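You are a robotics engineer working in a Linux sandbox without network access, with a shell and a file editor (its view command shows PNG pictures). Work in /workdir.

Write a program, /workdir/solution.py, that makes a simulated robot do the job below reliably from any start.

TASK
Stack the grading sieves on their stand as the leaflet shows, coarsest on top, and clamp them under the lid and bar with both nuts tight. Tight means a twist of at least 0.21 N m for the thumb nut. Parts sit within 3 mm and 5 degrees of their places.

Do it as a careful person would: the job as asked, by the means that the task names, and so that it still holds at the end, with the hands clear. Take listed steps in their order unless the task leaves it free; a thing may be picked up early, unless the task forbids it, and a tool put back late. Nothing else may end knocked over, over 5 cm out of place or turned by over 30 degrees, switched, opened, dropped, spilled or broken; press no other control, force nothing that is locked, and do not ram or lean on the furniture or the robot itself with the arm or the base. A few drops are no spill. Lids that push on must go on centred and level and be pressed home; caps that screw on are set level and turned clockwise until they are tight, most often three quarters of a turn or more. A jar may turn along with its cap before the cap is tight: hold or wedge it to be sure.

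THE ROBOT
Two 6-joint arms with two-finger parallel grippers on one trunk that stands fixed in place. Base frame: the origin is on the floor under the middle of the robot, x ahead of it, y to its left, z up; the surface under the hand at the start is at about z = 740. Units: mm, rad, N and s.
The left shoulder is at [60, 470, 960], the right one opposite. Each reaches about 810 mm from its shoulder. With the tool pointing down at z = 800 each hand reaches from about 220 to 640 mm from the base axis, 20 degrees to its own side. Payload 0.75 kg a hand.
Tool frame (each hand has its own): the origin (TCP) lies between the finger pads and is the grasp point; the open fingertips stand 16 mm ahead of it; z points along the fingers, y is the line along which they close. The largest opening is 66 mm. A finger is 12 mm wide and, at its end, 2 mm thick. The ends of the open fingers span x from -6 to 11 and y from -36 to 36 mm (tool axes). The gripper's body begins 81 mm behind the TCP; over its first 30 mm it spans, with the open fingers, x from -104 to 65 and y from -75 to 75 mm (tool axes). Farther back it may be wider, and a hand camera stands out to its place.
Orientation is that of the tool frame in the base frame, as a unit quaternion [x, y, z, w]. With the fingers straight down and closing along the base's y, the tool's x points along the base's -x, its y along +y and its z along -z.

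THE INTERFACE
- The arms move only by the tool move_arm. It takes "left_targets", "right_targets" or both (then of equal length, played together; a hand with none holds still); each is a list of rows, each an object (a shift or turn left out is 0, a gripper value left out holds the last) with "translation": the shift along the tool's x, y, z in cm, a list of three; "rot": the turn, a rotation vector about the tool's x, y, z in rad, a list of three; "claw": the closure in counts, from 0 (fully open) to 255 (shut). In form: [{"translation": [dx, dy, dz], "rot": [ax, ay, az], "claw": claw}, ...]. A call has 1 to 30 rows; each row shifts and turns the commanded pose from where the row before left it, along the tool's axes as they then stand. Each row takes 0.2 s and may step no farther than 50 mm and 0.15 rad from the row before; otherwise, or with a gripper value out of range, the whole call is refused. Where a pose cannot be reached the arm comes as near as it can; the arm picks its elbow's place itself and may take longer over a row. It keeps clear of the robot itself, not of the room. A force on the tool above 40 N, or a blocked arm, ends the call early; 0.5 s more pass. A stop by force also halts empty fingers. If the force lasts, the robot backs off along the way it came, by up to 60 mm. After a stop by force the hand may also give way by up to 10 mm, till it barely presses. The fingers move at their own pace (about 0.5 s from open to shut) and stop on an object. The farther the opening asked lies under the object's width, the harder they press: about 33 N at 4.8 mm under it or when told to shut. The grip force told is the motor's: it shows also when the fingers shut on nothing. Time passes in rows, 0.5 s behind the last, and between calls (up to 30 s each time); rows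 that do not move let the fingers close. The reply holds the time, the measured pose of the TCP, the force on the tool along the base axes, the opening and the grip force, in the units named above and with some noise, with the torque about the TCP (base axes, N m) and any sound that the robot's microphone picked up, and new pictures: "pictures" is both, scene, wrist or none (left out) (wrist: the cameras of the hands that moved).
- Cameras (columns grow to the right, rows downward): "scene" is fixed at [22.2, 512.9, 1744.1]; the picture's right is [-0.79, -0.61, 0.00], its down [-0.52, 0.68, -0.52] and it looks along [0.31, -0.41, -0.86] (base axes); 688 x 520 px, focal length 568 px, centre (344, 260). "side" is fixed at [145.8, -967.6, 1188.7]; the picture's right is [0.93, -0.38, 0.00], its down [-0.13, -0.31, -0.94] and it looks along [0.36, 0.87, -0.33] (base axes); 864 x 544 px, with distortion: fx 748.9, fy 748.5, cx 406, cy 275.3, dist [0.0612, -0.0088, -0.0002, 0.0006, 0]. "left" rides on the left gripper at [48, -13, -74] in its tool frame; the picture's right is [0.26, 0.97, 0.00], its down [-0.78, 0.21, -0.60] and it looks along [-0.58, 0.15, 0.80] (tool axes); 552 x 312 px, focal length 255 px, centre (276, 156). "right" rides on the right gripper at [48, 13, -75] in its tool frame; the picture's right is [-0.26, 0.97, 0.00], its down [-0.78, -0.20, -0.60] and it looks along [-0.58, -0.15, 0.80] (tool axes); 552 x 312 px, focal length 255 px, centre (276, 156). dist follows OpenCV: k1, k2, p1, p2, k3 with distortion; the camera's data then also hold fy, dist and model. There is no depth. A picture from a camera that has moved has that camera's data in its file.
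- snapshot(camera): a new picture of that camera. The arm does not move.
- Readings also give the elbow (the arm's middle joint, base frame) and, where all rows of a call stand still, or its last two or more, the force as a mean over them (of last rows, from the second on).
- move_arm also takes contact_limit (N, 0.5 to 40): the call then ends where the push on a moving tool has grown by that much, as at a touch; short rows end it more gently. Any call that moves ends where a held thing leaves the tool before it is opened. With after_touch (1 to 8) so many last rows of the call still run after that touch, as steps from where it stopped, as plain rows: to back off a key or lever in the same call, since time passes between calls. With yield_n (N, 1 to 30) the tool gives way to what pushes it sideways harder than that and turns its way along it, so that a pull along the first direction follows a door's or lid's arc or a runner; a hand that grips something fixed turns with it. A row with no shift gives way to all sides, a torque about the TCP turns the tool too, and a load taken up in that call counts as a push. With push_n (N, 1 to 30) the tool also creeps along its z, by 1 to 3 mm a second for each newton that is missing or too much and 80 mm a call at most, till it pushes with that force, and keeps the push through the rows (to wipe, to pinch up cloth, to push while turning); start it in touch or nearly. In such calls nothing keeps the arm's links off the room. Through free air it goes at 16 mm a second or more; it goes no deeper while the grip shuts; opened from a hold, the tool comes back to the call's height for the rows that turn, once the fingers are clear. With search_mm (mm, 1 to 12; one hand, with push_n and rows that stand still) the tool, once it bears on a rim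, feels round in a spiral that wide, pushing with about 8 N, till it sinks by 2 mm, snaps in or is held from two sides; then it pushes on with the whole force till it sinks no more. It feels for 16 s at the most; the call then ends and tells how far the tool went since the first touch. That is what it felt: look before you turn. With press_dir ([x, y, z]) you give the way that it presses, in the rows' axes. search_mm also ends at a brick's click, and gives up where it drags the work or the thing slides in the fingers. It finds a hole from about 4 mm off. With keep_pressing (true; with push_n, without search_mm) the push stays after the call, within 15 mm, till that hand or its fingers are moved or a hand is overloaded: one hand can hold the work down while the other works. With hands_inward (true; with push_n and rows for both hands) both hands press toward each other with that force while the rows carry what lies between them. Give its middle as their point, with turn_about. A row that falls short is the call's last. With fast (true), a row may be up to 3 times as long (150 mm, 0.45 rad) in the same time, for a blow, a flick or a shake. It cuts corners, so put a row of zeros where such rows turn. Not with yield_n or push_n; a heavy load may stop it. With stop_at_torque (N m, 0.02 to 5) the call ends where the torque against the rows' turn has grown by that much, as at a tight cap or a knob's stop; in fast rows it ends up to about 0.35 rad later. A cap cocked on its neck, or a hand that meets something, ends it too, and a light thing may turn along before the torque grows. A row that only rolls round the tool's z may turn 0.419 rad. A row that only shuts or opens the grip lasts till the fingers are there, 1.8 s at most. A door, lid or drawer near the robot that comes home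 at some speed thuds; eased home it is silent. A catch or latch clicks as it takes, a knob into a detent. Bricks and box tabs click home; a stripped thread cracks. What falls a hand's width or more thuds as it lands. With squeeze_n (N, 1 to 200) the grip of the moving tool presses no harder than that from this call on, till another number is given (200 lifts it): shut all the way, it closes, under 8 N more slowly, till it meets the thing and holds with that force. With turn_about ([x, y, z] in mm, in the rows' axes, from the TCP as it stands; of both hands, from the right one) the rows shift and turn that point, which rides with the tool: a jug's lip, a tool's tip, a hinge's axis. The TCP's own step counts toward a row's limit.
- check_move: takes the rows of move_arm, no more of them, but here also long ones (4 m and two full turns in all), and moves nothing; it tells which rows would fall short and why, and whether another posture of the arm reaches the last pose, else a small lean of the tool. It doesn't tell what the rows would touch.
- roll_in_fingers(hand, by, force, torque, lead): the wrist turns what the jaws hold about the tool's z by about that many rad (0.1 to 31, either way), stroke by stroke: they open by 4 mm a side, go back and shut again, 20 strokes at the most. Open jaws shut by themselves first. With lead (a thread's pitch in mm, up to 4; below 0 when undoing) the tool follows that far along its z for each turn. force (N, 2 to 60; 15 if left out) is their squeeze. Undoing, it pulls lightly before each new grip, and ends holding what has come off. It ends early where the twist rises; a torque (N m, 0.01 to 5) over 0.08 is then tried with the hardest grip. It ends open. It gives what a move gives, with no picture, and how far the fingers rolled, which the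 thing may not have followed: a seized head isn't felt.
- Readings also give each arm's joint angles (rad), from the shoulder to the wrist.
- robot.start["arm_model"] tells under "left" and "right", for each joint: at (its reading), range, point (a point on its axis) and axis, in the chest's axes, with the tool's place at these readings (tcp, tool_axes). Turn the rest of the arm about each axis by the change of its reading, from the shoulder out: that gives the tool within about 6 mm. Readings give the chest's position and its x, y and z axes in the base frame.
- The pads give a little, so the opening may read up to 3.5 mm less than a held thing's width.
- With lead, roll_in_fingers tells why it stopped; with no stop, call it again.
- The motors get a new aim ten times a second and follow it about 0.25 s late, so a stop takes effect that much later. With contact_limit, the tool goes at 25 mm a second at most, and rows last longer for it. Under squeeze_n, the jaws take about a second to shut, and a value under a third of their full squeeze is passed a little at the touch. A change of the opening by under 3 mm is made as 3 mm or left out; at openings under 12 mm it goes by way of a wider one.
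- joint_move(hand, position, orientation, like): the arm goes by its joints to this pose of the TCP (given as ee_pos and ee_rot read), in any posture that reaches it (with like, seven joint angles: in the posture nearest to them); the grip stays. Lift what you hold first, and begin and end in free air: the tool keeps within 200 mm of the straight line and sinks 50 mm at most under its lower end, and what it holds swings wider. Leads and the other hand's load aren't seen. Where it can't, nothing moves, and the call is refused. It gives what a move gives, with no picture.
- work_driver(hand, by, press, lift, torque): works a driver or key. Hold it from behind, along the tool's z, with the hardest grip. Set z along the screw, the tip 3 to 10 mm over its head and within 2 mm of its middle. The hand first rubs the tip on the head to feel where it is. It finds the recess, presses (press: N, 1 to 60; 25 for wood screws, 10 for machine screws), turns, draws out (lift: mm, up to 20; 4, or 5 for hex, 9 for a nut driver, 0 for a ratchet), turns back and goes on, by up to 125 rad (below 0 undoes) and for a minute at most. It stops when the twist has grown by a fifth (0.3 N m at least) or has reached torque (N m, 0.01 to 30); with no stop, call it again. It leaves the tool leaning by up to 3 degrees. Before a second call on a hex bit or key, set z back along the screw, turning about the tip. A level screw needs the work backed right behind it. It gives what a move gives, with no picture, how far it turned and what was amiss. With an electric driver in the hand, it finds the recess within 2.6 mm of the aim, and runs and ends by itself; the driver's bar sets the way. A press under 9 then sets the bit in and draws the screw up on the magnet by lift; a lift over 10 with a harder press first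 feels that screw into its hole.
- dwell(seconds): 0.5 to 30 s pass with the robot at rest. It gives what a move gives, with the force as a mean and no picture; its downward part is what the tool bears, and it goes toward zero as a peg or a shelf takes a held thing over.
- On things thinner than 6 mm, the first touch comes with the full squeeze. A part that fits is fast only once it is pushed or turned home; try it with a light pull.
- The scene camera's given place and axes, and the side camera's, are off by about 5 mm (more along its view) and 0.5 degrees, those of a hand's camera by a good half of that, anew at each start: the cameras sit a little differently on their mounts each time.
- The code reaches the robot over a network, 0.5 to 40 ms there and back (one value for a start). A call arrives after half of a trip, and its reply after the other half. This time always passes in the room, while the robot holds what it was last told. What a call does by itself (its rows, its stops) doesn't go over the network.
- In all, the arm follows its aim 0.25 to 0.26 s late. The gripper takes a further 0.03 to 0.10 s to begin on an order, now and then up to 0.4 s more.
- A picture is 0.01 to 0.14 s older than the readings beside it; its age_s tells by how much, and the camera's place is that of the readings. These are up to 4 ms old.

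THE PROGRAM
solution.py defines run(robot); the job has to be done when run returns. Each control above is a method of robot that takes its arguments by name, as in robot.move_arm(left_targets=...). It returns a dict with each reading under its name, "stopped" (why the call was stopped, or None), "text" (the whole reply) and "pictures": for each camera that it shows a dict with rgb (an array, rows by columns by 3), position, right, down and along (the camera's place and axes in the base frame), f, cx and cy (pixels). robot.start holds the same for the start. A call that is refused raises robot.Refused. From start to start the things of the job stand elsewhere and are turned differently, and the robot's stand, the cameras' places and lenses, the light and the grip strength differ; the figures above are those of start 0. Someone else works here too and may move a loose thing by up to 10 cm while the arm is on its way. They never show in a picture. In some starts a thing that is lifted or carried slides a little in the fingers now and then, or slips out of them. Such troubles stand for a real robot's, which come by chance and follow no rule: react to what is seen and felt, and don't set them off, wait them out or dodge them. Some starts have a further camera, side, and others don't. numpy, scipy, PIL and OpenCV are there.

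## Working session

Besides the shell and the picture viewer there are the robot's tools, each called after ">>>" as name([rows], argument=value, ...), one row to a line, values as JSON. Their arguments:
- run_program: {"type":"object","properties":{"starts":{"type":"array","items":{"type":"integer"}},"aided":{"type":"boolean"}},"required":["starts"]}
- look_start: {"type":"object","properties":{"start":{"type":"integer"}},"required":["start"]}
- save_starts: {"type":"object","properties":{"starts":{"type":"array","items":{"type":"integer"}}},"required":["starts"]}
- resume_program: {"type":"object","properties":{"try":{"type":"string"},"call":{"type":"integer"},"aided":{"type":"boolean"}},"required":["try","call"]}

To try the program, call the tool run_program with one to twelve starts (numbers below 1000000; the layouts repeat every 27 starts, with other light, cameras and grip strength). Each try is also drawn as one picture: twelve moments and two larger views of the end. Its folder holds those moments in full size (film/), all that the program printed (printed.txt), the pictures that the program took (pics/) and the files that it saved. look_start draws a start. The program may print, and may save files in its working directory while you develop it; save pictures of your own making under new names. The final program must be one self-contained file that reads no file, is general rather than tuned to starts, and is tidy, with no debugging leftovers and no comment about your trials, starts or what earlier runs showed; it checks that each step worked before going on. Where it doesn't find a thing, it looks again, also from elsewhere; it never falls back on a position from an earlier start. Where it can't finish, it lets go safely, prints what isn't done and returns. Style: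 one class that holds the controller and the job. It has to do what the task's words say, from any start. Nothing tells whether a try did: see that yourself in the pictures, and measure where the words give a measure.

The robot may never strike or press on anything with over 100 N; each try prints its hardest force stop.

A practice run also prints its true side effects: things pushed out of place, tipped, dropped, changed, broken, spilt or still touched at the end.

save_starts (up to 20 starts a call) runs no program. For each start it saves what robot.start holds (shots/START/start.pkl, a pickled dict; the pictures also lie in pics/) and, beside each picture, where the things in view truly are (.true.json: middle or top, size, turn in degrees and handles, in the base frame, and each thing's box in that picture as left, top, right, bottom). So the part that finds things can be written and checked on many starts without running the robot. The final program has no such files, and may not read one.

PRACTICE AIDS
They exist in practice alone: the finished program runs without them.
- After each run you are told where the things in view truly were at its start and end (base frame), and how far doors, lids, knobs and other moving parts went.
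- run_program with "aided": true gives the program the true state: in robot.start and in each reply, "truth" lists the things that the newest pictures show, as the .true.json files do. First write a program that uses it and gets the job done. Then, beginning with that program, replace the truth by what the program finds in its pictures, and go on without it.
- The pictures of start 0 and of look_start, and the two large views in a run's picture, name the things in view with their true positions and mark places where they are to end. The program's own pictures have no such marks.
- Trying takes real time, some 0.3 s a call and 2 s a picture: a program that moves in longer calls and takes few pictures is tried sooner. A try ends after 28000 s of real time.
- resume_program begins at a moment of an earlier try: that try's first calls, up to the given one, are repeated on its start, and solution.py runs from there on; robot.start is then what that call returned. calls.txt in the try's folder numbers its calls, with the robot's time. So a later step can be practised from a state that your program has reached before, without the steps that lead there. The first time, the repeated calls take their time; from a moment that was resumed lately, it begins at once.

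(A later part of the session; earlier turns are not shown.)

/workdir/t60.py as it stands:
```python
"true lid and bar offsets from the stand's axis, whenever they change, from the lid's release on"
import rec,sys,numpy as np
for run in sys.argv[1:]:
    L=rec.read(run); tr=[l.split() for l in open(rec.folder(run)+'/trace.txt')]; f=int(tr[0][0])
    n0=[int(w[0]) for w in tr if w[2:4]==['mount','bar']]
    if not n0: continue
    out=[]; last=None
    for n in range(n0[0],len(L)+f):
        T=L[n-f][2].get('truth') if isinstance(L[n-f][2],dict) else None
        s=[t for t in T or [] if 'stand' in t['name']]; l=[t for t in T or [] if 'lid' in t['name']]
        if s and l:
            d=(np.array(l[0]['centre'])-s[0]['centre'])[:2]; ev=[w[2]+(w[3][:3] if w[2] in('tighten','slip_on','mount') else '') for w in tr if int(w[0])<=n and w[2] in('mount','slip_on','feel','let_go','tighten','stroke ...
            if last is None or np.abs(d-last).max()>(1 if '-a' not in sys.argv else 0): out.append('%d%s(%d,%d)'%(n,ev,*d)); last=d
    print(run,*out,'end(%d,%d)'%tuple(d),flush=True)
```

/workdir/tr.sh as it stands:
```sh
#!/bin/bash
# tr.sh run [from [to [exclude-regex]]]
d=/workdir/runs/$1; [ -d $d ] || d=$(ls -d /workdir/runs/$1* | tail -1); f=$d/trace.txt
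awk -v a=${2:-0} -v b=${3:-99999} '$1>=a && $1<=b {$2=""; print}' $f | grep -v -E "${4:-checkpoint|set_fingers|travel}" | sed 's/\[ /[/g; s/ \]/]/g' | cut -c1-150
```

>>> run_program(starts=[137,138,139,141,142,143,146,148,150,152,154,140], aided=true)

```text
start 137: the program ran to its end; ended at 1137 s after 674 calls; force stops 0; side effects: none; picture: runs/031_start137/film.png
truly, at the start (base frame, mm): sieve stand middle [516.0, 18.0, 854.0], turned -90.0 degrees; catch pan middle [351.0, -121.0, 760.0], turned 118.0 degrees; grading sieve middle [403.0, 436.0, 762.0], turned 84.0 degrees; grading sieve middle [426.0, -365.0, 762.0], turned -89.0 degrees; grading sieve middle [630.0, 417.0, 761.0], turned -162.0 degrees; grading sieve middle [506.0, -177.0, 762.0], turned 136.0 degrees; grading sieve middle [345.0, 228.0, 762.0], turned -77.0 degrees; grading sieve middle [570.0, 189.0, 762.0], turned 80.0 degrees; sieve lid middle [592.0, -413.0, 760.0], turned 96.0 degrees; clamp bar middle [325.0, -298.0, 760.0], turned -89.0 degrees; thumb nut middle [374.0, 58.0, 748.0], turned -97.0 degrees; thumb nut middle [357.0, 7.0, 748.0], turned -91.0 degrees; parts board middle [460.0, -296.0, 747.0], turned -89.0 degrees; parts board middle [458.0, 309.0, 744.0], turned -88.0 degrees
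truly, at the end (base frame, mm): sieve stand middle [382.0, 29.0, 854.0], turned -117.0 degrees; catch pan middle [382.0, 29.0, 774.0], turned -173.0 degrees; grading sieve middle [382.0, 29.0, 796.0], turned -42.0 degrees; grading sieve middle [382.0, 30.0, 818.0], turned -12.0 degrees; grading sieve middle [383.0, 29.0, 840.0], turned 162.0 degrees; grading sieve middle [382.0, 29.0, 862.0], turned -161.0 degrees; grading sieve middle [383.0, 28.0, 884.0], turned 160.0 degrees; grading sieve middle [382.0, 28.0, 906.0], turned 65.0 degrees; sieve lid middle [382.0, 28.0, 927.0], turned 160.0 degrees; clamp bar middle [381.0, 28.0, 946.0], turned -117.0 degrees; thumb nut middle [415.0, 93.0, 959.0], turned -140.0 degrees; thumb nut middle [349.0, -36.0, 959.0], turned -105.0 degrees; parts board middle [460.0, -296.0, 747.0], turned -89.0 degrees; parts board middle [458.0, 309.0, 744.0], turned -88.0 degrees
The sieves are stacked and clamped.
real 2422 s cpu 104 s

start 138: the program ran to its end; ended at 1192 s after 692 calls; force stops 0; side effects: none; picture: runs/031_start138/film.png
truly, at the start (base frame, mm): sieve stand middle [446.0, -24.0, 854.0], turned -167.0 degrees; catch pan middle [381.0, -214.0, 762.0], turned -90.0 degrees; grading sieve middle [334.0, 460.0, 762.0], turned 54.0 degrees; grading sieve middle [397.0, -451.0, 760.0], turned -61.0 degrees; grading sieve middle [515.0, 440.0, 762.0], turned -116.0 degrees; grading sieve middle [516.0, -214.0, 762.0], turned -90.0 degrees; grading sieve middle [354.0, 253.0, 762.0], turned -91.0 degrees; grading sieve middle [489.0, 251.0, 762.0], turned -91.0 degrees; sieve lid middle [591.0, -374.0, 759.0], turned -28.0 degrees; clamp bar middle [281.0, -282.0, 760.0], turned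 -90.0 degrees; thumb nut middle [346.0, 106.0, 748.0], turned 10.0 degrees; thumb nut middle [524.0, 99.0, 748.0], turned -74.0 degrees; parts board middle [416.0, -282.0, 747.0], turned -90.0 degrees; parts board middle [391.0, 321.0, 744.0], turned -91.0 degrees
truly, at the end (base frame, mm): sieve stand middle [371.0, 35.0, 854.0], turned -134.0 degrees; catch pan middle [372.0, 35.0, 774.0], turned 176.0 degrees; grading sieve middle [372.0, 35.0, 796.0], turned -86.0 degrees; grading sieve middle [372.0, 35.0, 818.0], turned -142.0 degrees; grading sieve middle [372.0, 36.0, 840.0], turned 97.0 degrees; grading sieve middle [372.0, 37.0, 862.0], turned 104.0 degrees; grading sieve middle [372.0, 37.0, 884.0], turned 122.0 degrees; grading sieve middle [372.0, 38.0, 906.0], turned 105.0 degrees; sieve lid middle [372.0, 38.0, 927.0], turned 18.0 degrees; clamp bar middle [372.0, 35.0, 946.0], turned -134.0 degrees; thumb nut middle [422.0, 87.0, 959.0], turned 149.0 degrees; thumb nut middle [321.0, -16.0, 959.0], turned 80.0 degrees; parts board middle [391.0, 321.0, 744.0], turned -91.0 degrees; parts board middle [416.0, -282.0, 747.0], turned -90.0 degrees
Setback: the orange was not at its place
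The sieves are stacked and clamped.
real 2526 s cpu 86 s

start 139: the program ran to its end; ended at 1093 s after 666 calls; force stops 0; side effects: none; picture: runs/031_start139/film.png
truly, at the start (base frame, mm): sieve stand middle [481.0, 27.0, 854.0], turned -8.0 degrees; catch pan middle [415.0, -188.0, 762.0], turned -93.0 degrees; grading sieve middle [318.0, 531.0, 762.0], turned 26.0 degrees; grading sieve middle [423.0, -342.0, 762.0], turned -19.0 degrees; grading sieve middle [597.0, 385.0, 762.0], turned 94.0 degrees; grading sieve middle [550.0, -195.0, 762.0], turned -93.0 degrees; grading sieve middle [408.0, 317.0, 762.0], turned -91.0 degrees; grading sieve middle [538.0, 246.0, 762.0], turned -17.0 degrees; sieve lid middle [639.0, -334.0, 757.0], turned 57.0 degrees; clamp bar middle [312.0, -251.0, 760.0], turned -93.0 degrees; thumb nut middle [296.0, 310.0, 756.0], turned -42.0 degrees; thumb nut middle [315.0, 86.0, 748.0], turned -64.0 degrees; parts board middle [447.0, -258.0, 747.0], turned -93.0 degrees; parts board middle [444.0, 384.0, 744.0], turned -91.0 degrees
truly, at the end (base frame, mm): sieve stand middle [350.0, 15.0, 854.0], turned -94.0 degrees; catch pan middle [350.0, 15.0, 774.0], turned 8.0 degrees; grading sieve middle [351.0, 15.0, 796.0], turned -79.0 degrees; grading sieve middle [351.0, 15.0, 818.0], turned 78.0 degrees; grading sieve middle [351.0, 15.0, 840.0], turned -8.0 degrees; grading sieve middle [351.0, 15.0, 862.0], turned -36.0 degrees; grading sieve middle [350.0, 15.0, 884.0], turned 163.0 degrees; grading sieve middle [350.0, 15.0, 906.0], turned -149.0 degrees; sieve lid middle [349.0, 15.0, 927.0], turned 146.0 degrees; clamp bar middle [349.0, 14.0, 946.0], turned -94.0 degrees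; thumb nut middle [355.0, 87.0, 959.0], turned -45.0 degrees; thumb nut middle [345.0, -57.0, 959.0], turned -51.0 degrees; parts board middle [444.0, 384.0, 744.0], turned -91.0 degrees; parts board middle [447.0, -258.0, 747.0], turned -93.0 degrees
The sieves are stacked and clamped.
real 2374 s cpu 83 s

start 141: the program ran to its end; ended at 1195 s after 707 calls; force stops 0; side effects: none; picture: runs/031_start141/film.png
truly, at the start (base frame, mm): sieve stand middle [544.0, 45.0, 854.0], turned -89.0 degrees; catch pan middle [338.0, 64.0, 754.0], turned -115.0 degrees; grading sieve middle [403.0, 481.0, 762.0], turned -27.0 degrees; grading sieve middle [415.0, -337.0, 762.0], turned -88.0 degrees; grading sieve middle [606.0, 490.0, 762.0], turned 46.0 degrees; grading sieve middle [545.0, -197.0, 762.0], turned -88.0 degrees; grading sieve middle [325.0, 330.0, 762.0], turned 16.0 degrees; grading sieve middle [554.0, 287.0, 762.0], turned -97.0 degrees; sieve lid middle [583.0, -353.0, 760.0], turned -143.0 degrees; clamp bar middle [313.0, -273.0, 760.0], turned -88.0 degrees; thumb nut middle [277.0, 181.0, 748.0], turned 13.0 degrees; thumb nut middle [440.0, -28.0, 748.0], turned 46.0 degrees; parts board middle [448.0, -268.0, 747.0], turned -88.0 degrees
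truly, at the end (base frame, mm): sieve stand middle [361.0, 26.0, 854.0], turned -111.0 degrees; catch pan middle [361.0, 25.0, 774.0], turned 78.0 degrees; grading sieve middle [362.0, 25.0, 796.0], turned -147.0 degrees; grading sieve middle [362.0, 25.0, 818.0], turned -5.0 degrees; grading sieve middle [362.0, 25.0, 840.0], turned -77.0 degrees; grading sieve middle [361.0, 25.0, 862.0], turned -36.0 degrees; grading sieve middle [361.0, 25.0, 884.0], turned -102.0 degrees; grading sieve middle [360.0, 26.0, 906.0], turned 114.0 degrees; sieve lid middle [360.0, 26.0, 927.0], turned -74.0 degrees; clamp bar middle [361.0, 26.0, 946.0], turned -111.0 degrees; thumb nut middle [386.0, 93.0, 959.0], turned -78.0 degrees; thumb nut middle [336.0, -42.0, 959.0], turned 23.0 degrees; parts board middle [460.0, 330.0, 744.0], turned -87.0 degrees; parts board middle [448.0, -268.0, 747.0], turned -88.0 degrees
Setback: the first nut was not at its place
The sieves are stacked and clamped.
real 2399 s cpu 111 s

start 142: the program ran to its end; ended at 1603 s after 950 calls; force stops 0; side effects: none; picture: runs/031_start142/film.png
truly, at the start (base frame, mm): sieve stand middle [647.0, 113.0, 854.0], turned -98.0 degrees; catch pan middle [446.0, -11.0, 760.0], turned -109.0 degrees; grading sieve middle [451.0, 580.0, 761.0], turned -156.0 degrees; grading sieve middle [541.0, -294.0, 762.0], turned -128.0 degrees; grading sieve middle [595.0, 528.0, 762.0], turned -15.0 degrees; grading sieve middle [663.0, -121.0, 762.0], turned -92.0 degrees; grading sieve middle [429.0, 251.0, 760.0], turned 95.0 degrees; grading sieve middle [638.0, 357.0, 762.0], turned -53.0 degrees; sieve lid middle [736.0, -293.0, 759.0], turned 27.0 degrees; clamp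 bar middle [426.0, -181.0, 760.0], turned -92.0 degrees; thumb nut middle [392.0, 159.0, 748.0], turned -4.0 degrees; thumb nut middle [525.0, 116.0, 748.0], turned 109.0 degrees; parts board middle [561.0, -186.0, 747.0], turned -92.0 degrees
truly, at the end (base frame, mm): sieve stand middle [474.0, 157.0, 854.0], turned -133.0 degrees; catch pan middle [474.0, 156.0, 774.0], turned -103.0 degrees; grading sieve middle [474.0, 156.0, 796.0], turned 58.0 degrees; grading sieve middle [473.0, 156.0, 818.0], turned 8.0 degrees; grading sieve middle [473.0, 156.0, 840.0], turned -134.0 degrees; grading sieve middle [474.0, 156.0, 862.0], turned 179.0 degrees; grading sieve middle [474.0, 156.0, 884.0], turned -89.0 degrees; grading sieve middle [474.0, 157.0, 906.0], turned -67.0 degrees; sieve lid middle [474.0, 157.0, 927.0], turned -163.0 degrees; clamp bar middle [474.0, 158.0, 946.0], turned -133.0 degrees; thumb nut middle [523.0, 210.0, 959.0], turned 13.0 degrees; thumb nut middle [425.0, 104.0, 959.0], turned 143.0 degrees; parts board middle [549.0, 427.0, 744.0], turned -86.0 degrees; parts board middle [561.0, -186.0, 747.0], turned -92.0 degrees
Setback: the lid was not at its place
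Setback: the lid slipped out of the fingers
Setback: it is unclear how the yellow sits in the fingers
Setback: the second nut does not go over the stud
Setback: the second nut has moved out of the middle of the hand
The sieves are stacked and clamped.
real 3358 s cpu 144 s

start 143: the program ran to its end; ended at 1130 s after 664 calls; force stops 0; side effects: none; picture: runs/031_start143/film.png
truly, at the start (base frame, mm): sieve stand middle [505.0, -8.0, 854.0], turned -91.0 degrees; catch pan middle [352.0, -41.0, 754.0], turned -108.0 degrees; grading sieve middle [404.0, 473.0, 762.0], turned -5.0 degrees; grading sieve middle [431.0, -350.0, 762.0], turned -90.0 degrees; grading sieve middle [649.0, 368.0, 760.0], turned 102.0 degrees; grading sieve middle [565.0, -235.0, 762.0], turned -139.0 degrees; grading sieve middle [431.0, 250.0, 762.0], turned -90.0 degrees; grading sieve middle [564.0, 210.0, 762.0], turned 42.0 degrees; sieve lid middle [563.0, -390.0, 760.0], turned -111.0 degrees; clamp bar middle [331.0, -282.0, 760.0], turned -90.0 degrees; thumb nut middle [392.0, 79.0, 748.0], turned 65.0 degrees; thumb nut middle [306.0, 431.0, 756.0], turned -38.0 degrees; parts board middle [466.0, -282.0, 747.0], turned -90.0 degrees; parts board middle [466.0, 318.0, 744.0], turned -90.0 degrees; leaflet middle [751.0, 11.0, 873.0], turned -89.0 degrees
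truly, at the end (base frame, mm): sieve stand middle [376.0, -14.0, 854.0], turned -74.0 degrees; catch pan middle [376.0, -13.0, 774.0], turned -128.0 degrees; grading sieve middle [376.0, -13.0, 796.0], turned -88.0 degrees; grading sieve middle [377.0, -12.0, 818.0], turned 24.0 degrees; grading sieve middle [376.0, -12.0, 840.0], turned 93.0 degrees; grading sieve middle [376.0, -12.0, 862.0], turned -72.0 degrees; grading sieve middle [376.0, -13.0, 884.0], turned -178.0 degrees; grading sieve middle [376.0, -13.0, 906.0], turned 63.0 degrees; sieve lid middle [376.0, -14.0, 927.0], turned -6.0 degrees; clamp bar middle [376.0, -14.0, 946.0], turned -74.0 degrees; thumb nut middle [396.0, -83.0, 959.0], turned -83.0 degrees; thumb nut middle [356.0, 56.0, 959.0], turned -125.0 degrees; parts board middle [466.0, 318.0, 744.0], turned -90.0 degrees; parts board middle [466.0, -282.0, 747.0], turned -90.0 degrees
Setback: the blue was not at its place
The sieves are stacked and clamped.
real 2311 s cpu 93 s

start 146: the program ran to its end; ended at 1346 s after 819 calls; force stops 0; side effects: none; picture: runs/031_start146/film.png
truly, at the start (base frame, mm): sieve stand middle [557.0, 110.0, 854.0], turned -79.0 degrees; catch pan middle [464.0, -131.0, 762.0], turned -86.0 degrees; grading sieve middle [472.0, 498.0, 762.0], turned -87.0 degrees; grading sieve middle [491.0, -340.0, 762.0], turned -175.0 degrees; grading sieve middle [649.0, 532.0, 762.0], turned 84.0 degrees; grading sieve middle [395.0, 112.0, 754.0], turned 72.0 degrees; grading sieve middle [479.0, 362.0, 762.0], turned -87.0 degrees; grading sieve middle [614.0, 369.0, 762.0], turned -87.0 degrees; sieve lid middle [637.0, -290.0, 760.0], turned 159.0 degrees; clamp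 bar middle [369.0, -205.0, 760.0], turned -86.0 degrees; thumb nut middle [379.0, 530.0, 756.0], turned -45.0 degrees; thumb nut middle [384.0, 467.0, 756.0], turned -13.0 degrees; parts board middle [504.0, -197.0, 747.0], turned -86.0 degrees
truly, at the end (base frame, mm): sieve stand middle [425.0, 163.0, 854.0], turned 177.0 degrees; catch pan middle [426.0, 163.0, 774.0], turned 165.0 degrees; grading sieve middle [425.0, 163.0, 796.0], turned -146.0 degrees; grading sieve middle [425.0, 164.0, 818.0], turned 61.0 degrees; grading sieve middle [424.0, 164.0, 840.0], turned 177.0 degrees; grading sieve middle [424.0, 164.0, 862.0], turned -162.0 degrees; grading sieve middle [423.0, 164.0, 884.0], turned 139.0 degrees; grading sieve middle [424.0, 163.0, 906.0], turned 141.0 degrees; sieve lid middle [424.0, 164.0, 927.0], turned 128.0 degrees; clamp bar middle [426.0, 162.0, 946.0], turned 177.0 degrees; thumb nut middle [497.0, 160.0, 959.0], turned 150.0 degrees; thumb nut middle [353.0, 166.0, 959.0], turned -31.0 degrees; parts board middle [510.0, 431.0, 744.0], turned -87.0 degrees; parts board middle [504.0, -197.0, 747.0], turned -86.0 degrees
Setback: the bar slipped out of the fingers
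The sieves are stacked and clamped.
real 2749 s cpu 122 s

start 148: the program ran to its end; ended at 1183 s after 661 calls; force stops 0; side effects: none; picture: runs/031_start148/film.png
truly, at the start (base frame, mm): sieve stand middle [482.0, 40.0, 854.0], turned -90.0 degrees; catch pan middle [424.0, -204.0, 762.0], turned -94.0 degrees; grading sieve middle [357.0, 465.0, 762.0], turned 100.0 degrees; grading sieve middle [414.0, -339.0, 762.0], turned -94.0 degrees; grading sieve middle [597.0, 460.0, 762.0], turned -152.0 degrees; grading sieve middle [567.0, -158.0, 762.0], turned 145.0 degrees; grading sieve middle [338.0, 94.0, 754.0], turned 98.0 degrees; grading sieve middle [552.0, 260.0, 762.0], turned -94.0 degrees; sieve lid middle [565.0, -319.0, 760.0], turned 49.0 degrees; clamp bar middle [319.0, -264.0, 760.0], turned -94.0 degrees; thumb nut middle [302.0, 331.0, 756.0], turned 147.0 degrees; thumb nut middle [344.0, -67.0, 748.0], turned -85.0 degrees; parts board middle [454.0, -274.0, 747.0], turned -94.0 degrees; parts board middle [456.0, 334.0, 744.0], turned -94.0 degrees; leaflet middle [751.0, 7.0, 873.0], turned -89.0 degrees
truly, at the end (base frame, mm): sieve stand middle [357.0, 21.0, 854.0], turned -118.0 degrees; catch pan middle [357.0, 21.0, 774.0], turned -25.0 degrees; grading sieve middle [358.0, 21.0, 796.0], turned -23.0 degrees; grading sieve middle [358.0, 21.0, 818.0], turned -23.0 degrees; grading sieve middle [359.0, 21.0, 840.0], turned 77.0 degrees; grading sieve middle [358.0, 21.0, 862.0], turned 151.0 degrees; grading sieve middle [358.0, 20.0, 884.0], turned -71.0 degrees; grading sieve middle [358.0, 20.0, 906.0], turned -118.0 degrees; sieve lid middle [357.0, 20.0, 927.0], turned 111.0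 degrees; clamp bar middle [357.0, 20.0, 946.0], turned -118.0 degrees; thumb nut middle [391.0, 84.0, 959.0], turned 48.0 degrees; thumb nut middle [323.0, -42.0, 959.0], turned 174.0 degrees; parts board middle [456.0, 334.0, 744.0], turned -94.0 degrees; parts board middle [454.0, -274.0, 747.0], turned -94.0 degrees
Setback: the pan was not at its place
The sieves are stacked and clamped.
real 2372 s cpu 94 s

start 150: the program ran to its end; ended at 1250 s after 735 calls; force stops 0; side effects: none; picture: runs/031_start150/film.png
truly, at the start (base frame, mm): sieve stand middle [510.0, 100.0, 854.0], turned -21.0 degrees; catch pan middle [406.0, -100.0, 762.0], turned -90.0 degrees; grading sieve middle [425.0, 535.0, 762.0], turned -89.0 degrees; grading sieve middle [431.0, -288.0, 762.0], turned -93.0 degrees; grading sieve middle [590.0, 609.0, 761.0], turned -40.0 degrees; grading sieve middle [541.0, -99.0, 762.0], turned -90.0 degrees; grading sieve middle [410.0, 299.0, 762.0], turned -96.0 degrees; grading sieve middle [616.0, 432.0, 762.0], turned 93.0 degrees; sieve lid middle [572.0, -301.0, 760.0], turned 2.0 degrees; clamp bar middle [307.0, -168.0, 760.0], turned -90.0 degrees; thumb nut middle [298.0, 533.0, 756.0], turned -44.0 degrees; thumb nut middle [348.0, 202.0, 748.0], turned 18.0 degrees; parts board middle [442.0, -167.0, 747.0], turned -90.0 degrees; parts board middle [464.0, 444.0, 744.0], turned -89.0 degrees
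truly, at the end (base frame, mm): sieve stand middle [361.0, 105.0, 854.0], turned 6.0 degrees; catch pan middle [362.0, 105.0, 774.0], turned 32.0 degrees; grading sieve middle [361.0, 105.0, 796.0], turned -144.0 degrees; grading sieve middle [361.0, 105.0, 818.0], turned 97.0 degrees; grading sieve middle [361.0, 105.0, 840.0], turned -47.0 degrees; grading sieve middle [361.0, 104.0, 862.0], turned 34.0 degrees; grading sieve middle [361.0, 104.0, 884.0], turned 128.0 degrees; grading sieve middle [362.0, 104.0, 906.0], turned 59.0 degrees; sieve lid middle [362.0, 104.0, 927.0], turned 12.0 degrees; clamp bar middle [361.0, 105.0, 946.0], turned 6.0 degrees; thumb nut middle [290.0, 97.0, 959.0], turned 141.0 degrees; thumb nut middle [433.0, 112.0, 959.0], turned -157.0 degrees; parts board middle [464.0, 444.0, 744.0], turned -89.0 degrees; parts board middle [442.0, -167.0, 747.0], turned -90.0 degrees
Setback: the bar slipped out of the fingers
The sieves are stacked and clamped.
real 2602 s cpu 105 s

start 152: the program ran to its end; ended at 1169 s after 690 calls; force stops 0; side effects: none; picture: runs/031_start152/film.png
truly, at the start (base frame, mm): sieve stand middle [517.0, 30.0, 854.0], turned -173.0 degrees; catch pan middle [330.0, -12.0, 754.0], turned -122.0 degrees; grading sieve middle [377.0, 511.0, 762.0], turned 6.0 degrees; grading sieve middle [421.0, -296.0, 762.0], turned -91.0 degrees; grading sieve middle [517.0, 519.0, 762.0], turned 26.0 degrees; grading sieve middle [539.0, -142.0, 762.0], turned -57.0 degrees; grading sieve middle [316.0, 308.0, 762.0], turned 84.0 degrees; grading sieve middle [519.0, 313.0, 762.0], turned -119.0 degrees; sieve lid middle [599.0, -345.0, 760.0], turned 126.0 degrees; clamp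 bar middle [323.0, -226.0, 760.0], turned -91.0 degrees; thumb nut middle [269.0, 153.0, 748.0], turned -119.0 degrees; thumb nut middle [329.0, 167.0, 748.0], turned -130.0 degrees; parts board middle [458.0, -229.0, 747.0], turned -91.0 degrees
truly, at the end (base frame, mm): sieve stand middle [365.0, 34.0, 854.0], turned 94.0 degrees; catch pan middle [366.0, 34.0, 774.0], turned -116.0 degrees; grading sieve middle [366.0, 34.0, 796.0], turned -91.0 degrees; grading sieve middle [366.0, 34.0, 818.0], turned 19.0 degrees; grading sieve middle [366.0, 35.0, 840.0], turned -71.0 degrees; grading sieve middle [367.0, 34.0, 862.0], turned -13.0 degrees; grading sieve middle [367.0, 34.0, 884.0], turned 5.0 degrees; grading sieve middle [367.0, 34.0, 906.0], turned 163.0 degrees; sieve lid middle [367.0, 33.0, 927.0], turned -138.0 degrees; clamp bar middle [364.0, 33.0, 946.0], turned -86.0 degrees; thumb nut middle [370.0, -38.0, 959.0], turned 112.0 degrees; thumb nut middle [360.0, 106.0, 959.0], turned -141.0 degrees; parts board middle [450.0, 380.0, 744.0], turned -89.0 degrees; parts board middle [458.0, -229.0, 747.0], turned -91.0 degrees
The sieves are stacked and clamped.
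real 2549 s cpu 100 s

start 154: the program ran to its end; ended at 1168 s after 708 calls; force stops 0; side effects: none; picture: runs/031_start154/film.png
truly, at the start (base frame, mm): sieve stand middle [536.0, 28.0, 854.0], turned -34.0 degrees; catch pan middle [468.0, -208.0, 762.0], turned -87.0 degrees; grading sieve middle [398.0, 455.0, 762.0], turned -57.0 degrees; grading sieve middle [475.0, -344.0, 762.0], turned -87.0 degrees; grading sieve middle [545.0, 399.0, 762.0], turned 69.0 degrees; grading sieve middle [604.0, -167.0, 762.0], turned -24.0 degrees; grading sieve middle [472.0, 247.0, 762.0], turned -87.0 degrees; grading sieve middle [607.0, 254.0, 762.0], turned -87.0 degrees; sieve lid middle [667.0, -420.0, 760.0], turned 85.0 degrees; clamp bar middle [372.0, -281.0, 760.0], turned -87.0 degrees; thumb nut middle [665.0, 346.0, 756.0], turned -139.0 degrees; thumb nut middle [366.0, 79.0, 748.0], turned 62.0 degrees; parts board middle [507.0, -274.0, 747.0], turned -87.0 degrees; parts board middle [503.0, 316.0, 744.0], turned -87.0 degrees
truly, at the end (base frame, mm): sieve stand middle [392.0, 8.0, 854.0], turned -85.0 degrees; catch pan middle [392.0, 8.0, 774.0], turned 19.0 degrees; grading sieve middle [392.0, 9.0, 796.0], turned -153.0 degrees; grading sieve middle [393.0, 9.0, 818.0], turned 21.0 degrees; grading sieve middle [393.0, 9.0, 840.0], turned -29.0 degrees; grading sieve middle [393.0, 9.0, 862.0], turned -35.0 degrees; grading sieve middle [393.0, 8.0, 884.0], turned 178.0 degrees; grading sieve middle [393.0, 8.0, 906.0], turned -84.0 degrees; sieve lid middle [393.0, 7.0, 927.0], turned 180.0 degrees; clamp bar middle [392.0, 9.0, 946.0], turned -86.0 degrees; thumb nut middle [386.0, 80.0, 959.0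], turned -131.0 degrees; thumb nut middle [397.0, -64.0, 959.0], turned 21.0 degrees; parts board middle [503.0, 316.0, 744.0], turned -87.0 degrees; parts board middle [506.0, -275.0, 747.0], turned -87.0 degrees
The sieves are stacked and clamped.
real 2320 s cpu 86 s

start 140: the program ran to its end; ended at 1371 s after 810 calls; force stops 0; side effects: none; picture: runs/031_start140/film.png
truly, at the start (base frame, mm): sieve stand middle [551.0, 49.0, 854.0], turned 1.0 degrees; catch pan middle [461.0, -161.0, 762.0], turned -47.0 degrees; grading sieve middle [500.0, 442.0, 762.0], turned -164.0 degrees; grading sieve middle [479.0, -358.0, 762.0], turned -86.0 degrees; grading sieve middle [694.0, 419.0, 761.0], turned -41.0 degrees; grading sieve middle [604.0, -213.0, 762.0], turned -86.0 degrees; grading sieve middle [569.0, 229.0, 762.0], turned 140.0 degrees; grading sieve middle [362.0, 72.0, 754.0], turned -38.0 degrees; sieve lid middle [650.0, -394.0, 760.0], turned 49.0 degrees; clamp bar middle [375.0, -297.0, 760.0], turned -86.0 degrees; thumb nut middle [327.0, 203.0, 748.0], turned -146.0 degrees; thumb nut middle [341.0, 423.0, 749.0], turned -170.0 degrees; parts board middle [509.0, -288.0, 747.0], turned -86.0 degrees; parts board middle [516.0, 318.0, 744.0], turned -90.0 degrees
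truly, at the end (base frame, mm): sieve stand middle [409.0, 23.0, 854.0], turned 70.0 degrees; catch pan middle [410.0, 23.0, 774.0], turned 32.0 degrees; grading sieve middle [410.0, 23.0, 796.0], turned 77.0 degrees; grading sieve middle [410.0, 23.0, 818.0], turned -21.0 degrees; grading sieve middle [410.0, 23.0, 840.0], turned -77.0 degrees; grading sieve middle [410.0, 23.0, 862.0], turned -66.0 degrees; grading sieve middle [410.0, 23.0, 884.0], turned 148.0 degrees; grading sieve middle [410.0, 22.0, 906.0], turned -112.0 degrees; sieve lid middle [410.0, 22.0, 927.0], turned 117.0 degrees; clamp bar middle [409.0, 24.0, 946.0], turned -111.0 degrees; thumb nut middle [384.0, -45.0, 959.0], turned 116.0 degrees; thumb nut middle [435.0, 90.0, 959.0], turned 141.0 degrees; parts board middle [516.0, 318.0, 744.0], turned -90.0 degrees; parts board middle [509.0, -288.0, 747.0], turned -86.0 degrees
The sieves are stacked and clamped.
real 3054 s cpu 106 s
```

```bash
cd /workdir; export OMP_NUM_THREADS=1; python t60.py $(ls runs | grep -E '^03[01]_') 2>&1 | cut -c1-220; n=$(grep 'mount lid' runs/031_start138/trace.txt | head -1 | awk '{print $1}'); ./tr.sh 031_start138 $n $((n+100)) | head -90
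```

```text
030_start113 556mountbar(0,0) end(1,0)
030_start126 508mountbar(1,0) end(2,1)
030_start130 420mountbar(0,1) end(1,0)
030_start131 444mountbar(0,-1) end(1,-1)
030_start132 535mountbar(-2,-1) end(-1,-1)
030_start133 450mountbar(1,0) end(1,1)
030_start134 367mountbar(0,1) 542slip_onfir(2,1) end(2,1)
030_start135 550mountbar(0,0) end(0,0)
030_start136 447mountbar(0,1) end(0,0)
030_start39 613mountbar(1,2) end(1,2)
030_start41 497mountbar(1,1) end(1,1)
031_start137 448mountbar(-1,0) end(0,-1)
031_start138 454mountbar(0,2) end(1,3)
031_start139 422mountbar(-1,0) end(-1,0)
031_start140 561mountbar(1,-1) end(1,-1)
031_start141 457mountbar(0,1) end(-1,0)
031_start142 635mountbar(0,0) end(0,0)
031_start143 430mountbar(0,1) end(0,0)
031_start146 555mountbar(1,-1) 678stroke(-2,1) end(-1,1)
031_start148 424mountbar(-1,-1) end(0,-1)
031_start150 504mountbar(1,0) end(1,-1)
031_start152 448mountbar(0,0) 648stroke(2,-1) end(2,-1)
031_start154 442mountbar(1,-1) end(1,-1)
388  mount lid
388  see_support lid plan(right lean 20 strain 1.2)
393  sight red [363.8 31.1 892.3] d[-3.6 -0.5 -0.2] t0.2 y-164.0 m0.73 s0.73 err[-6.2 -3.9 0.8] T0/107.0
393  best_sight studs [367. 32.1 738.4] d[2. -1.4 -1.9] t0.1 y45.6 m0.74 s0.74 err[-3.8 -2.8 -1.1] T0/-134.0
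397  sight red [365. 32.1 891.7] d[1.2 1.1 -0.6] t0.2 y-164.0 m0.82 s0.57 err[-5. -2.9 0.2] T0/107.0
397  take lid plan(right lean 20 strain 1.2)
400  sight lid [582.9 -377. 743.7] d[0.3 0.3 3.7] t0.1 y-0.0 m0.61 s0.48 err[-8.1 -2.9 -2.8] T9/-28.0
400  sight lid [581.5 -376.9 743.] d[0. 0.2 -1.9] t8.7 y0.0 m1.00 s0.76 err[-7.6 -2.9 -3.6] T9/-28.0
402  sight lid [583. -377.3 744.2] d[0.3 -0.4 4.2] t0.1 y0.1 m0.51 s0.36 err[-8. -3.3 -2.3] T9/-28.0
402  sight lid [581.9 -377.4 743.7] d[0.4 -0.4 0.7] t8.5 y0.0 m1.00 s0.69 err[-7.3 -3.4 -2.9] T9/-28.0
402  grasp lid plan(right lean 20 strain 1.2) 45
403  settle True 1 miss [-0.6 -1. 0.1] [-0.4 0.3 0.] F [-9.4 -2.1 2.6]
405  settle True 1 miss [-0.3 -0.5 0.1] [0.3 -0.1 -0.7] F [-10.5 -2.5 3.8]
409  sight lid [583.3 -376.9 784.6] d[2. 0.7 -0.] t8.9 y0.2 m0.80 s0.34 err[-6.8 -3.9 -3.] T9/-27.0
409  held [5.3 0.8 27.] [-0.5 19.9 0.8] w 26.7
409  bring lid
411  sight lid [422.9 -28.1 943.3] d[-0. -0. 0.] t0.4 y46.0 m0.65 s0.28 err[-4. -3.1 -1.2] T0/19.0
411  sight lid [422.6 -28.3 942.6] d[-0.3 -0.2 -0.6] t3.2 y46.0 m0.79 s0.34 err[-3.8 -2.9 -1.9] T0/19.0
411  held [5.9 0.9 27.4] [-1.1 22.8 0.9] w 26.7
413  nest lid [0. 0. 0.]
414  sight lid [362.5 31.6 923.3] d[0. 0. -0.] t0.6 y45.8 m0.74 s0.32 err[-4.4 -2.3 -2.2] T3/19.0
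414  sight lid [362.5 31.7 923.3] d[-0. 0. -0.] t0.6 y45.8 m0.73 s0.32 err[-4.4 -2.3 -2.2] T3/19.0
414  held [5.9 0.9 27.5] [-1.1 22.8 0.9] w 26.7
419  settle True 5 miss [-0.5 0.2 1.9] [0.1 0.4 0.1] F [3.7 6.5 -4.5]
421  sight lid [363.9 31.7 913.2] d[-0.3 -0.3 0.2] t0.1 y45.3 m0.64 s0.28 err[-4.1 -2.3 -2.3] T1/19.0
421  sight lid [363.8 31.6 913.1] d[-0.4 -0.4 0.1] t2.2 y45.3 m0.73 s0.32 err[-3.9 -2.1 -2.4] T1/19.0
421  held [6.4 0.9 27.2] [-1.1 25.1 0.8] w 26.8
421  misfit lid 1.1 [0.7 0.7 0.] [-1.2 -0.6 -0.6]
421  sway right [4.5 1.6 -0.]
422  sway right [3.7 -0.6 -0.]
423  let_go
425  settle True 0 miss [-2.5 1.7 3.3] [0.2 0.1 0.3] F [0.9 1.6 -5.7]
426  sight lid [366.7 34.6 912.6] d[1.3 1. -0.5] t0.1 y45.7 m0.79 s0.56 err[-4.3 -2.4 -1.9] T0/18.0
426  sight lid [366.6 34.5 912.4] d[1.4 1. -0.7] t0.6 y45.7 m0.74 s0.52 err[-4.5 -2.6 -2.1] T0/18.0
426  misfit lid -1.0 [0. -0. 0.] [1.7 2.5 -1.1]
426  centre lid plan(right lean 20 strain 1.2)
426  grasp lid plan(right lean 20 strain 1.2) 0
428  settle True 2 miss [-0.3 0.5 -0.4] [-0.2 -0. 0.2] F [-7.3 -13. -3.6]
430  settle True 1 miss [-1. -0.8 0.3] [-0.1 0.6 -0.3] F [-1.5 -2.4 2.]
433  sight lid [366.2 34.5 912.1] d[-0.8 0.2 -1.6] t2.9 y45.6 m0.81 s0.35 err[-3.3 -2.2 -2.4] T0/19.0
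433  held [9. 0.9 26.1] [-1. 23.5 0.4] w 26.8
433  sway right [2.1 -1.3 -0.]
434  sway right [2.8 -0.8 -0.]
435  sway right [1. 0.6 -0.]
436  sway right [-1. -0.7 -0.]
437  let_go
439  settle True 0 miss [-1.5 1.1 4.] [0.6 0.1 -0.1] F [1.8 1.5 -5.5]
440  sight lid [369.3 31.8 912.5] d[0.4 0.7 -0.1] t0.0 y45.6 m0.79 s0.54 err[-3.7 -2.2 -2.] T0/19.0
440  sight lid [369.2 31.8 912.4] d[0.7 1. -0.3] t0.4 y45.6 m0.89 s0.59 err[-3.8 -2.3 -2.1] T0/19.0
440  misfit lid -1.2 [-0. -0. 0.] [4.3 -0.3 -1.2]
440  grasp lid plan(right lean 20 strain 1.2) 0
441  settle True 1 miss [-0.1 -0.2 -1.5] [-0.4 -0.1 0.2] F [9.8 16.2 1.7]
443  settle True 1 miss [0.1 -0.3 1.3] [-0.1 0.3 -0.3] F [-3.6 -4.3 3.6]
446  sight lid [368.3 34. 911.8] d[0.3 1.3 -1.9] t3.2 y45.6 m0.77 s0.33 err[-3.1 -2.7 -2.7] T0/19.0
446  held [6.1 0.8 27.2] [-0.8 23.4 0.5] w 26.7
446  sway right [-0. -0.8 -0.]
447  sway right [-0.6 -1. -0.]
448  sway right [0.6 -1.3 -0.]
449  sway right [1.2 1.6 -0.]
450  let_go
452  settle True 0 miss [-1.4 1.9 3.3] [0.3 -0.1 0.4] F [1. 2.4 -4.9]
453  sight lid [367.5 34.1 913.1] d[-1.7 0.7 0.9] t0.1 y45.8 m0.86 s0.59 err[-3.5 -2.9 -1.4] T0/18.0
453  sight lid [367.4 34. 913.] d[-1.4 0.9 0.8] t0.5 y45.8 m0.77 s0.53 err[-3.7 -3. -1.5] T0/18.0
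453  misfit lid -0.6 [-0. -0. 0.] [2.5 2. -0.6]
454  mount bar
454  see_support bar plan(right lean 20 strain 1.6)
457  sight lid [367.4 34.5 913.7] d[-0.1 0.4 -0.] t0.1 y45.8 m0.86 s0.80 err[-3.6 -2.5 -0.8] T0/18.0
457  best_sight studs [367.9 32.3 738.] d[-1.7 -2.7 -1.7] t0.1 y45.5 m0.81 s0.81 err[-3. -2.7 -1.5] T0/-134.0
459  sight lid [366.8 34.8 913.2] d[-0.6 0.3 -0.5] t0.1 y45.8 m1.00 s0.76 err[-4.2 -2.2 -1.3] T0/18.0
459  take bar plan(right lean 20 strain 1.6)
462  sight bar [274.6 -282.6 753.1] d[0.4 1. -1.9] t0.0 y89.5 m1.00 s0.71 err[-6.4 -0.6 -1.9] T0/-90.0
462  sight bar [274.4 -283.3 752.9] d[0.4 0.4 -2.3] t1.1 y89.5 m1.00 s0.71 err[-6.5 -1.3 -2.1] T0/-90.0
464  sight bar [274.4 -283.4 753.] d[-0.2 -0.8 -2.] t0.0 y89.5 m0.99 s0.72 err[-6.6 -1.4 -2.] T0/-90.0
464  sight bar [274.3 -283.5 753.2] d[-0.3 -0.9 0.1] t0.9 y89.5 m0.99 s0.72 err[-6.7 -1.5 -1.8] T0/-90.0
464  grasp bar plan(right lean 20 strain 1.6) 45
465  settle True 1 miss [0.4 1.5 0.] [-0. -0. 0.] F [-0.7 0.3 3.1]
468  settle True 2 miss [0.4 -0.8 0.6] [0. -0.5 0.1] F [-4.7 -1. 1.2]
472  sight bar [275.4 -284.6 796.] d[-0.4 0.8 0.1] t0.8 y89.2 m0.92 s0.32 err[-6.6 -1.7 -3.] T0/-90.0
472  held [-11.4 0.4 24.2] [-0.2 18.9 0.2] w 25.4
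472  bring bar
474  sight bar [323.1 -41.5 990.5] d[-0. -0. 0.2] t0.6 y45.7 m0.82 s0.26 err[-3.9 -1.4 -3.5] T1/-134.0
474  sight bar [323.1 -40.8 991.4] d[0. 0.6 1.1] t1.3 y45.5 m0.91 s0.30 err[-3.9 -0.7 -2.6] T1/-134.0
474  held [-11.4 0.4 24.] [-0.2 19.1 0.] w 25.4
476  slip_on bar
477  sight bar [369.8 31.1 966.3] d[0.1 0.2 0.3] t0.3 y45.1 m0.82 s0.26 err[-2.2 -2.9 -2.7] T1/-135.0
477  sight bar [369.3 31.1 966.6] d[-0.4 0.2 0.6] t0.6 y44.8 m0.86 s0.28 err[-2.7 -2.9 -2.4] T1/-135.0
477  held [-11.7 0.5 23.8] [-0.2 18.6 0.1] w 25.4
483  settle False 6 miss [0.3 0.2 0.9] [-0.4 -0.5 0.1] F [-3.4 -6.5 -2.]
485  sight bar [368.4 31.6 954.8] d[-0. -0. -0.3] t0.2 y45.6 m0.85 s0.27 err[-2.6 -2.4 -3.2] T1/-134.0
485  sight bar [368.3 31.8 955.4] d[-0.2 0.2 0.2] t0.4 y45.3 m0.89 s0.30 err[-2.7 -2.1 -2.6] T1/-134.0
```

```bash
cd /workdir; export OMP_NUM_THREADS=1; ./tr.sh 031_start146 655 690 'checkpoint' | cut -c1-140; echo; ./tr.sh 031_start152 628 655 'checkpoint' | cut -c1-140; python t60.py -a 031_start146 031_start152 031_start138 030_start134
```

```text
655  sight first nut [489.7 160.7 952.7] d[-0. -0. -1.2] t0.2 y-78.6 m0.78 s0.78 err[-5.3 7.7 -2.3] T0/-79.0
656  stroke left first nut 5.60 0.20 0.14 -> False
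657  settle True 1 miss [0.3 -0.5 1.5] [-0.6 -0.1 -0.1] F [8.5 -6.7 2.2]
659  set_fingers left 0 -> 30.50
660  roll True q-2.83 M [-0.18, 0.01, 0.07] w 30.4
661  set_fingers left 55.00 -> 55.40
662  sight first nut [489.8 160.6 951.8] d[0.1 -0.1 -0.9] t0.3 y-78.6 m0.77 s0.77 err[-5.1 6.5 -2.2] T0/-40.0
663  stroke left first nut 5.60 0.20 0.14 -> False
663  settle True 0 miss [0.3 0.1 -0.5] [-0.5 0.1 0.2] F [-8.5 5.7 -3.7]
665  set_fingers left 0 -> 30.80
666  roll True q-2.83 M [-0.33, -0.26, 0.07] w 30.8
667  set_fingers left 55.00 -> 54.80
668  sight first nut [489.9 160.6 950.8] d[0. 0.1 -1.] t0.5 y-78.6 m0.75 s0.75 err[-5.1 6.6 -2.2] T0/0.0
669  stroke left first nut 5.60 0.20 0.14 -> False
669  settle True 0 miss [-0.4 0.7 0.6] [-0.4 0.3 0.7] F [8.4 -5.8 2.4]
671  set_fingers left 0 -> 30.00
672  roll True q-2.84 M [-0.15, 0.09, 0.02] w 30.0
673  set_fingers left 55.00 -> 55.00
674  sight first nut [490.2 160.4 949.4] d[0.4 -0.2 -1.4] t0.2 y-78.6 m0.78 s0.78 err[-4.7 6.4 -1.6] T0/41.0
675  stroke left first nut 5.60 0.20 0.14 -> False
676  settle True 1 miss [0.5 -0.5 0.9] [-0.4 0.4 -0.2] F [6.1 -3.1 -2.9]
678  set_fingers left 0 -> 29.40
679  STOPPED stopped in row 6 (left hand): the torque grew by the amount asked; the commanded pose is now the measured one
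680  roll False q2.03 M [-0.42, -0.48, -0.08] w 29.3
681  set_fingers left 55.00 -> 55.30
682  sight first nut [491.7 166.4 949.5] d[1.5 6. 0.1] t0.1 y-78.6 m0.83 s0.83 err[-5.3 6.4 -1.5] T0/-20.0
683  stroke left first nut 5.60 0.20 0.14 -> True

628  settle True 6 miss [-0.3 0.8 -0.7] [0.7 0.4 -0.1] F [-1.6 0.9 0.]
630  set_fingers left 0 -> 30.10
631  roll True q-2.76 M [0.09, 0.27, 0.05] w 30.0
632  set_fingers left 55.00 -> 55.00
633  sight first nut [349.1 104.6 956.7] d[-0.4 0.2 -2.3] t0.3 y-88.4 m0.84 s0.84 err[-10.9 -0.4 -0.3] T0/-88.0
634  stroke left first nut 5.60 0.20 0.14 -> False
640  settle True 6 miss [0.3 0.6 0.8] [0.4 -0.1 -0.1] F [-6.8 8.3 -3.]
642  set_fingers left 0 -> 30.80
643  roll True q-2.76 M [-0.03, 0.29, 0.02] w 30.8
644  set_fingers left 55.00 -> 54.80
645  sight first nut [349. 104.3 956.1] d[-0.1 -0.3 -0.5] t0.3 y-88.4 m0.74 s0.74 err[-11. -0.7 0.1] T0/-48.0
646  stroke left first nut 5.60 0.20 0.14 -> False
646  settle True 0 miss [-0.4 -0.5 1.3] [0.3 0.1 0.1] F [0.4 0. -1.3]
648  set_fingers left 0 -> 30.40
649  roll True q-2.77 M [-0.04, 0.09, 0.04] w 30.2
650  set_fingers left 55.00 -> 55.30
651  sight first nut [349.1 104.3 954.6] d[0.1 -0.1 -1.5] t0.1 y-88.4 m0.77 s0.77 err[-10.9 -0.8 -0.4] T0/-8.0
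652  stroke left first nut 5.60 0.20 0.14 -> False
653  settle True 1 miss [0.4 0.8 0.5] [0.8 0. -0.3] F [-0.7 0. -0.7]
655  set_fingers left 0 -> 30.00Traceback (most recent call last):
  File "/workdir/t60.py", line 4, in <module>
    L=rec.read(run); tr=[l.split() for l in open(rec.folder(run)+'/trace.txt')]; f=int(tr[0][0])
  File "/workdir/rec.py", line 82, in read
    f=open(folder(run)+'/log.pkl','rb'); L=[]
           ~~~~~~^^^^^
  File "/workdir/rec.py", line 80, in folder
    def folder(run): return f'/workdir/runs/{run}' if os.path.isdir(f'/workdir/runs/{run}') else sorted(glob.glob(f'/workdir/runs/{run}*'))[-1]
                                                                                                 ~~~~~~~~~~~~~~~~~~~~~~~~~~~~~~~~~~~~~~~~~~^^^^
IndexError: list index out of range
```

```bash
cd /workdir; grep -n '!!\|STOPPED\|SOUND' runs/031_start142/trace.txt | cut -c1-150; n=$(grep 'unclear' runs/031_start142/trace.txt | head -1 | awk '{print $1}'); ./tr.sh 031_start142 $((n-14)) $((n+14)) | cut -c1-140
```

```text
151: 164  314.2     !! take RuntimeError('the lid was not at its place')
167: 178  333.4      STOPPED stopped in row 6 (left hand): the held thing left the tool; the commanded pose is now the measured one
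168: 178  335.5      !! grasp RuntimeError('the lid slipped out of the fingers')
551: 491  836.9    !! bring RuntimeError('it is unclear how the yellow sits in the fingers')
891: 754 1247.3     STOPPED stopped in row 23 (left hand): the torque grew by the amount asked; the commanded pose is now the measured one
898: 762 1261.1     STOPPED stopped in row 4 (left hand): the torque grew by the amount asked; the commanded pose is now the measured one
951: 803 1336.2     STOPPED stopped in row 2 (left hand): it sank and bears again, or is held from two sides; the commanded pose is now the measured o
967: 815 1376.2    !! slip_on RuntimeError('the second nut does not go over the stud')
1019: 847 1428.2     STOPPED stopped in row 2 (left hand): it sank and bears again, or is held from two sides; the commanded pose is now the measured 
1080: 913 1549.5     STOPPED stopped in row 23 (left hand): the torque grew by the amount asked; the commanded pose is now the measured one
1084: 916 1557.9    !! stroke RuntimeError('the second nut has moved out of the middle of the hand')
1099: 932 1582.5     STOPPED stopped in row 2 (left hand): the torque grew by the amount asked; the commanded pose is now the measured one
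1106: 943 1591.6     STOPPED stopped in row 3 (left hand): the torque grew by the amount asked; the commanded pose is now the measured one
477  sight yellow NONE
477  sight yellow [502.8 -63.2 740.1] d[-3.4 -1.3 -4.8] t7.1 y164.8 m0.50 s0.38 err[-5.5 2.5 -7.5] T0/-142.0
479  sight yellow NONE
479  sight yellow [504.7 -65.5 739.9] d[1.8 -2.3 -0.2] t5.3 y164.7 m0.47 s0.32 err[-3.6 -0.4 -7.6] T0/-142.0
479  grasp yellow plan(left lean -30 strain 4.3) 45
481  settle True 2 miss [1.7 -0.4 0.5] [0.7 -0.6 0.5] F [-11.3 13.7 2.1]
484  settle True 2 miss [-0.8 0.3 0.6] [-0.2 0.4 0.3] F [-7. 8.2 3.3]
488  sight yellow NONE
488  sight yellow NONE
488  held [-10.3 47.8 25.9] [-0.3 -30.1 -0.3] w 5.3
488  bring yellow
491  sight yellow NONE
491  sight yellow NONE
491  held [-10.3 47.8 25.9] [-0.3 -30.1 -0.3] w 5.3
491  !! bring RuntimeError('it is unclear how the yellow sits in the fingers')
491  recover
491  set_aside
491  set_down [516. 382. 748.]
494  sight yellow NONE
494  sight yellow [518.2 379.8 808.3] d[2.2 -3.8 11.5] t1.5 y119.6 m0.48 s0.16 err[-6.9 -2.6 0.8] T4/-177.0
494  held [-0.7 47.5 18.2] [0.3 -31.3 -0.1] w 5.2
495  settle True 0 miss [0.6 -1.4 -0.4] [-0.4 -0.1 0.1] F [2.3 0.2 3.1]
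496  let_go
498  settle True 0 miss [0. -2.2 2.5] [-0.2 -0.2 0.1] F [10.2 0.3 -5.6]
499  sight yellow [518.3 384.6 751.9] d[-2.7 0. 3.9] t0.0 y120.7 m0.47 s0.31 err[-5.7 1.6 4.4] T0/-175.0
499  sight yellow [518. 384.5 751.5] d[-3.1 0.1 -0.7] t0.7 y120.7 m0.46 s0.31 err[-6.1 1.7 4.] T0/-175.0
499  mount yellow
499  see_support yellow plan(left lean 0 strain 0.0)
505  sight green [466.4 152.6 826.8] d[-0.2 -0.5 0.3] t0.1 y-136.7 m0.51 s0.41 err[-6.6 0.5 1.3] T0/-137.0
505  take yellow plan(left lean 0 strain 0.0)
```

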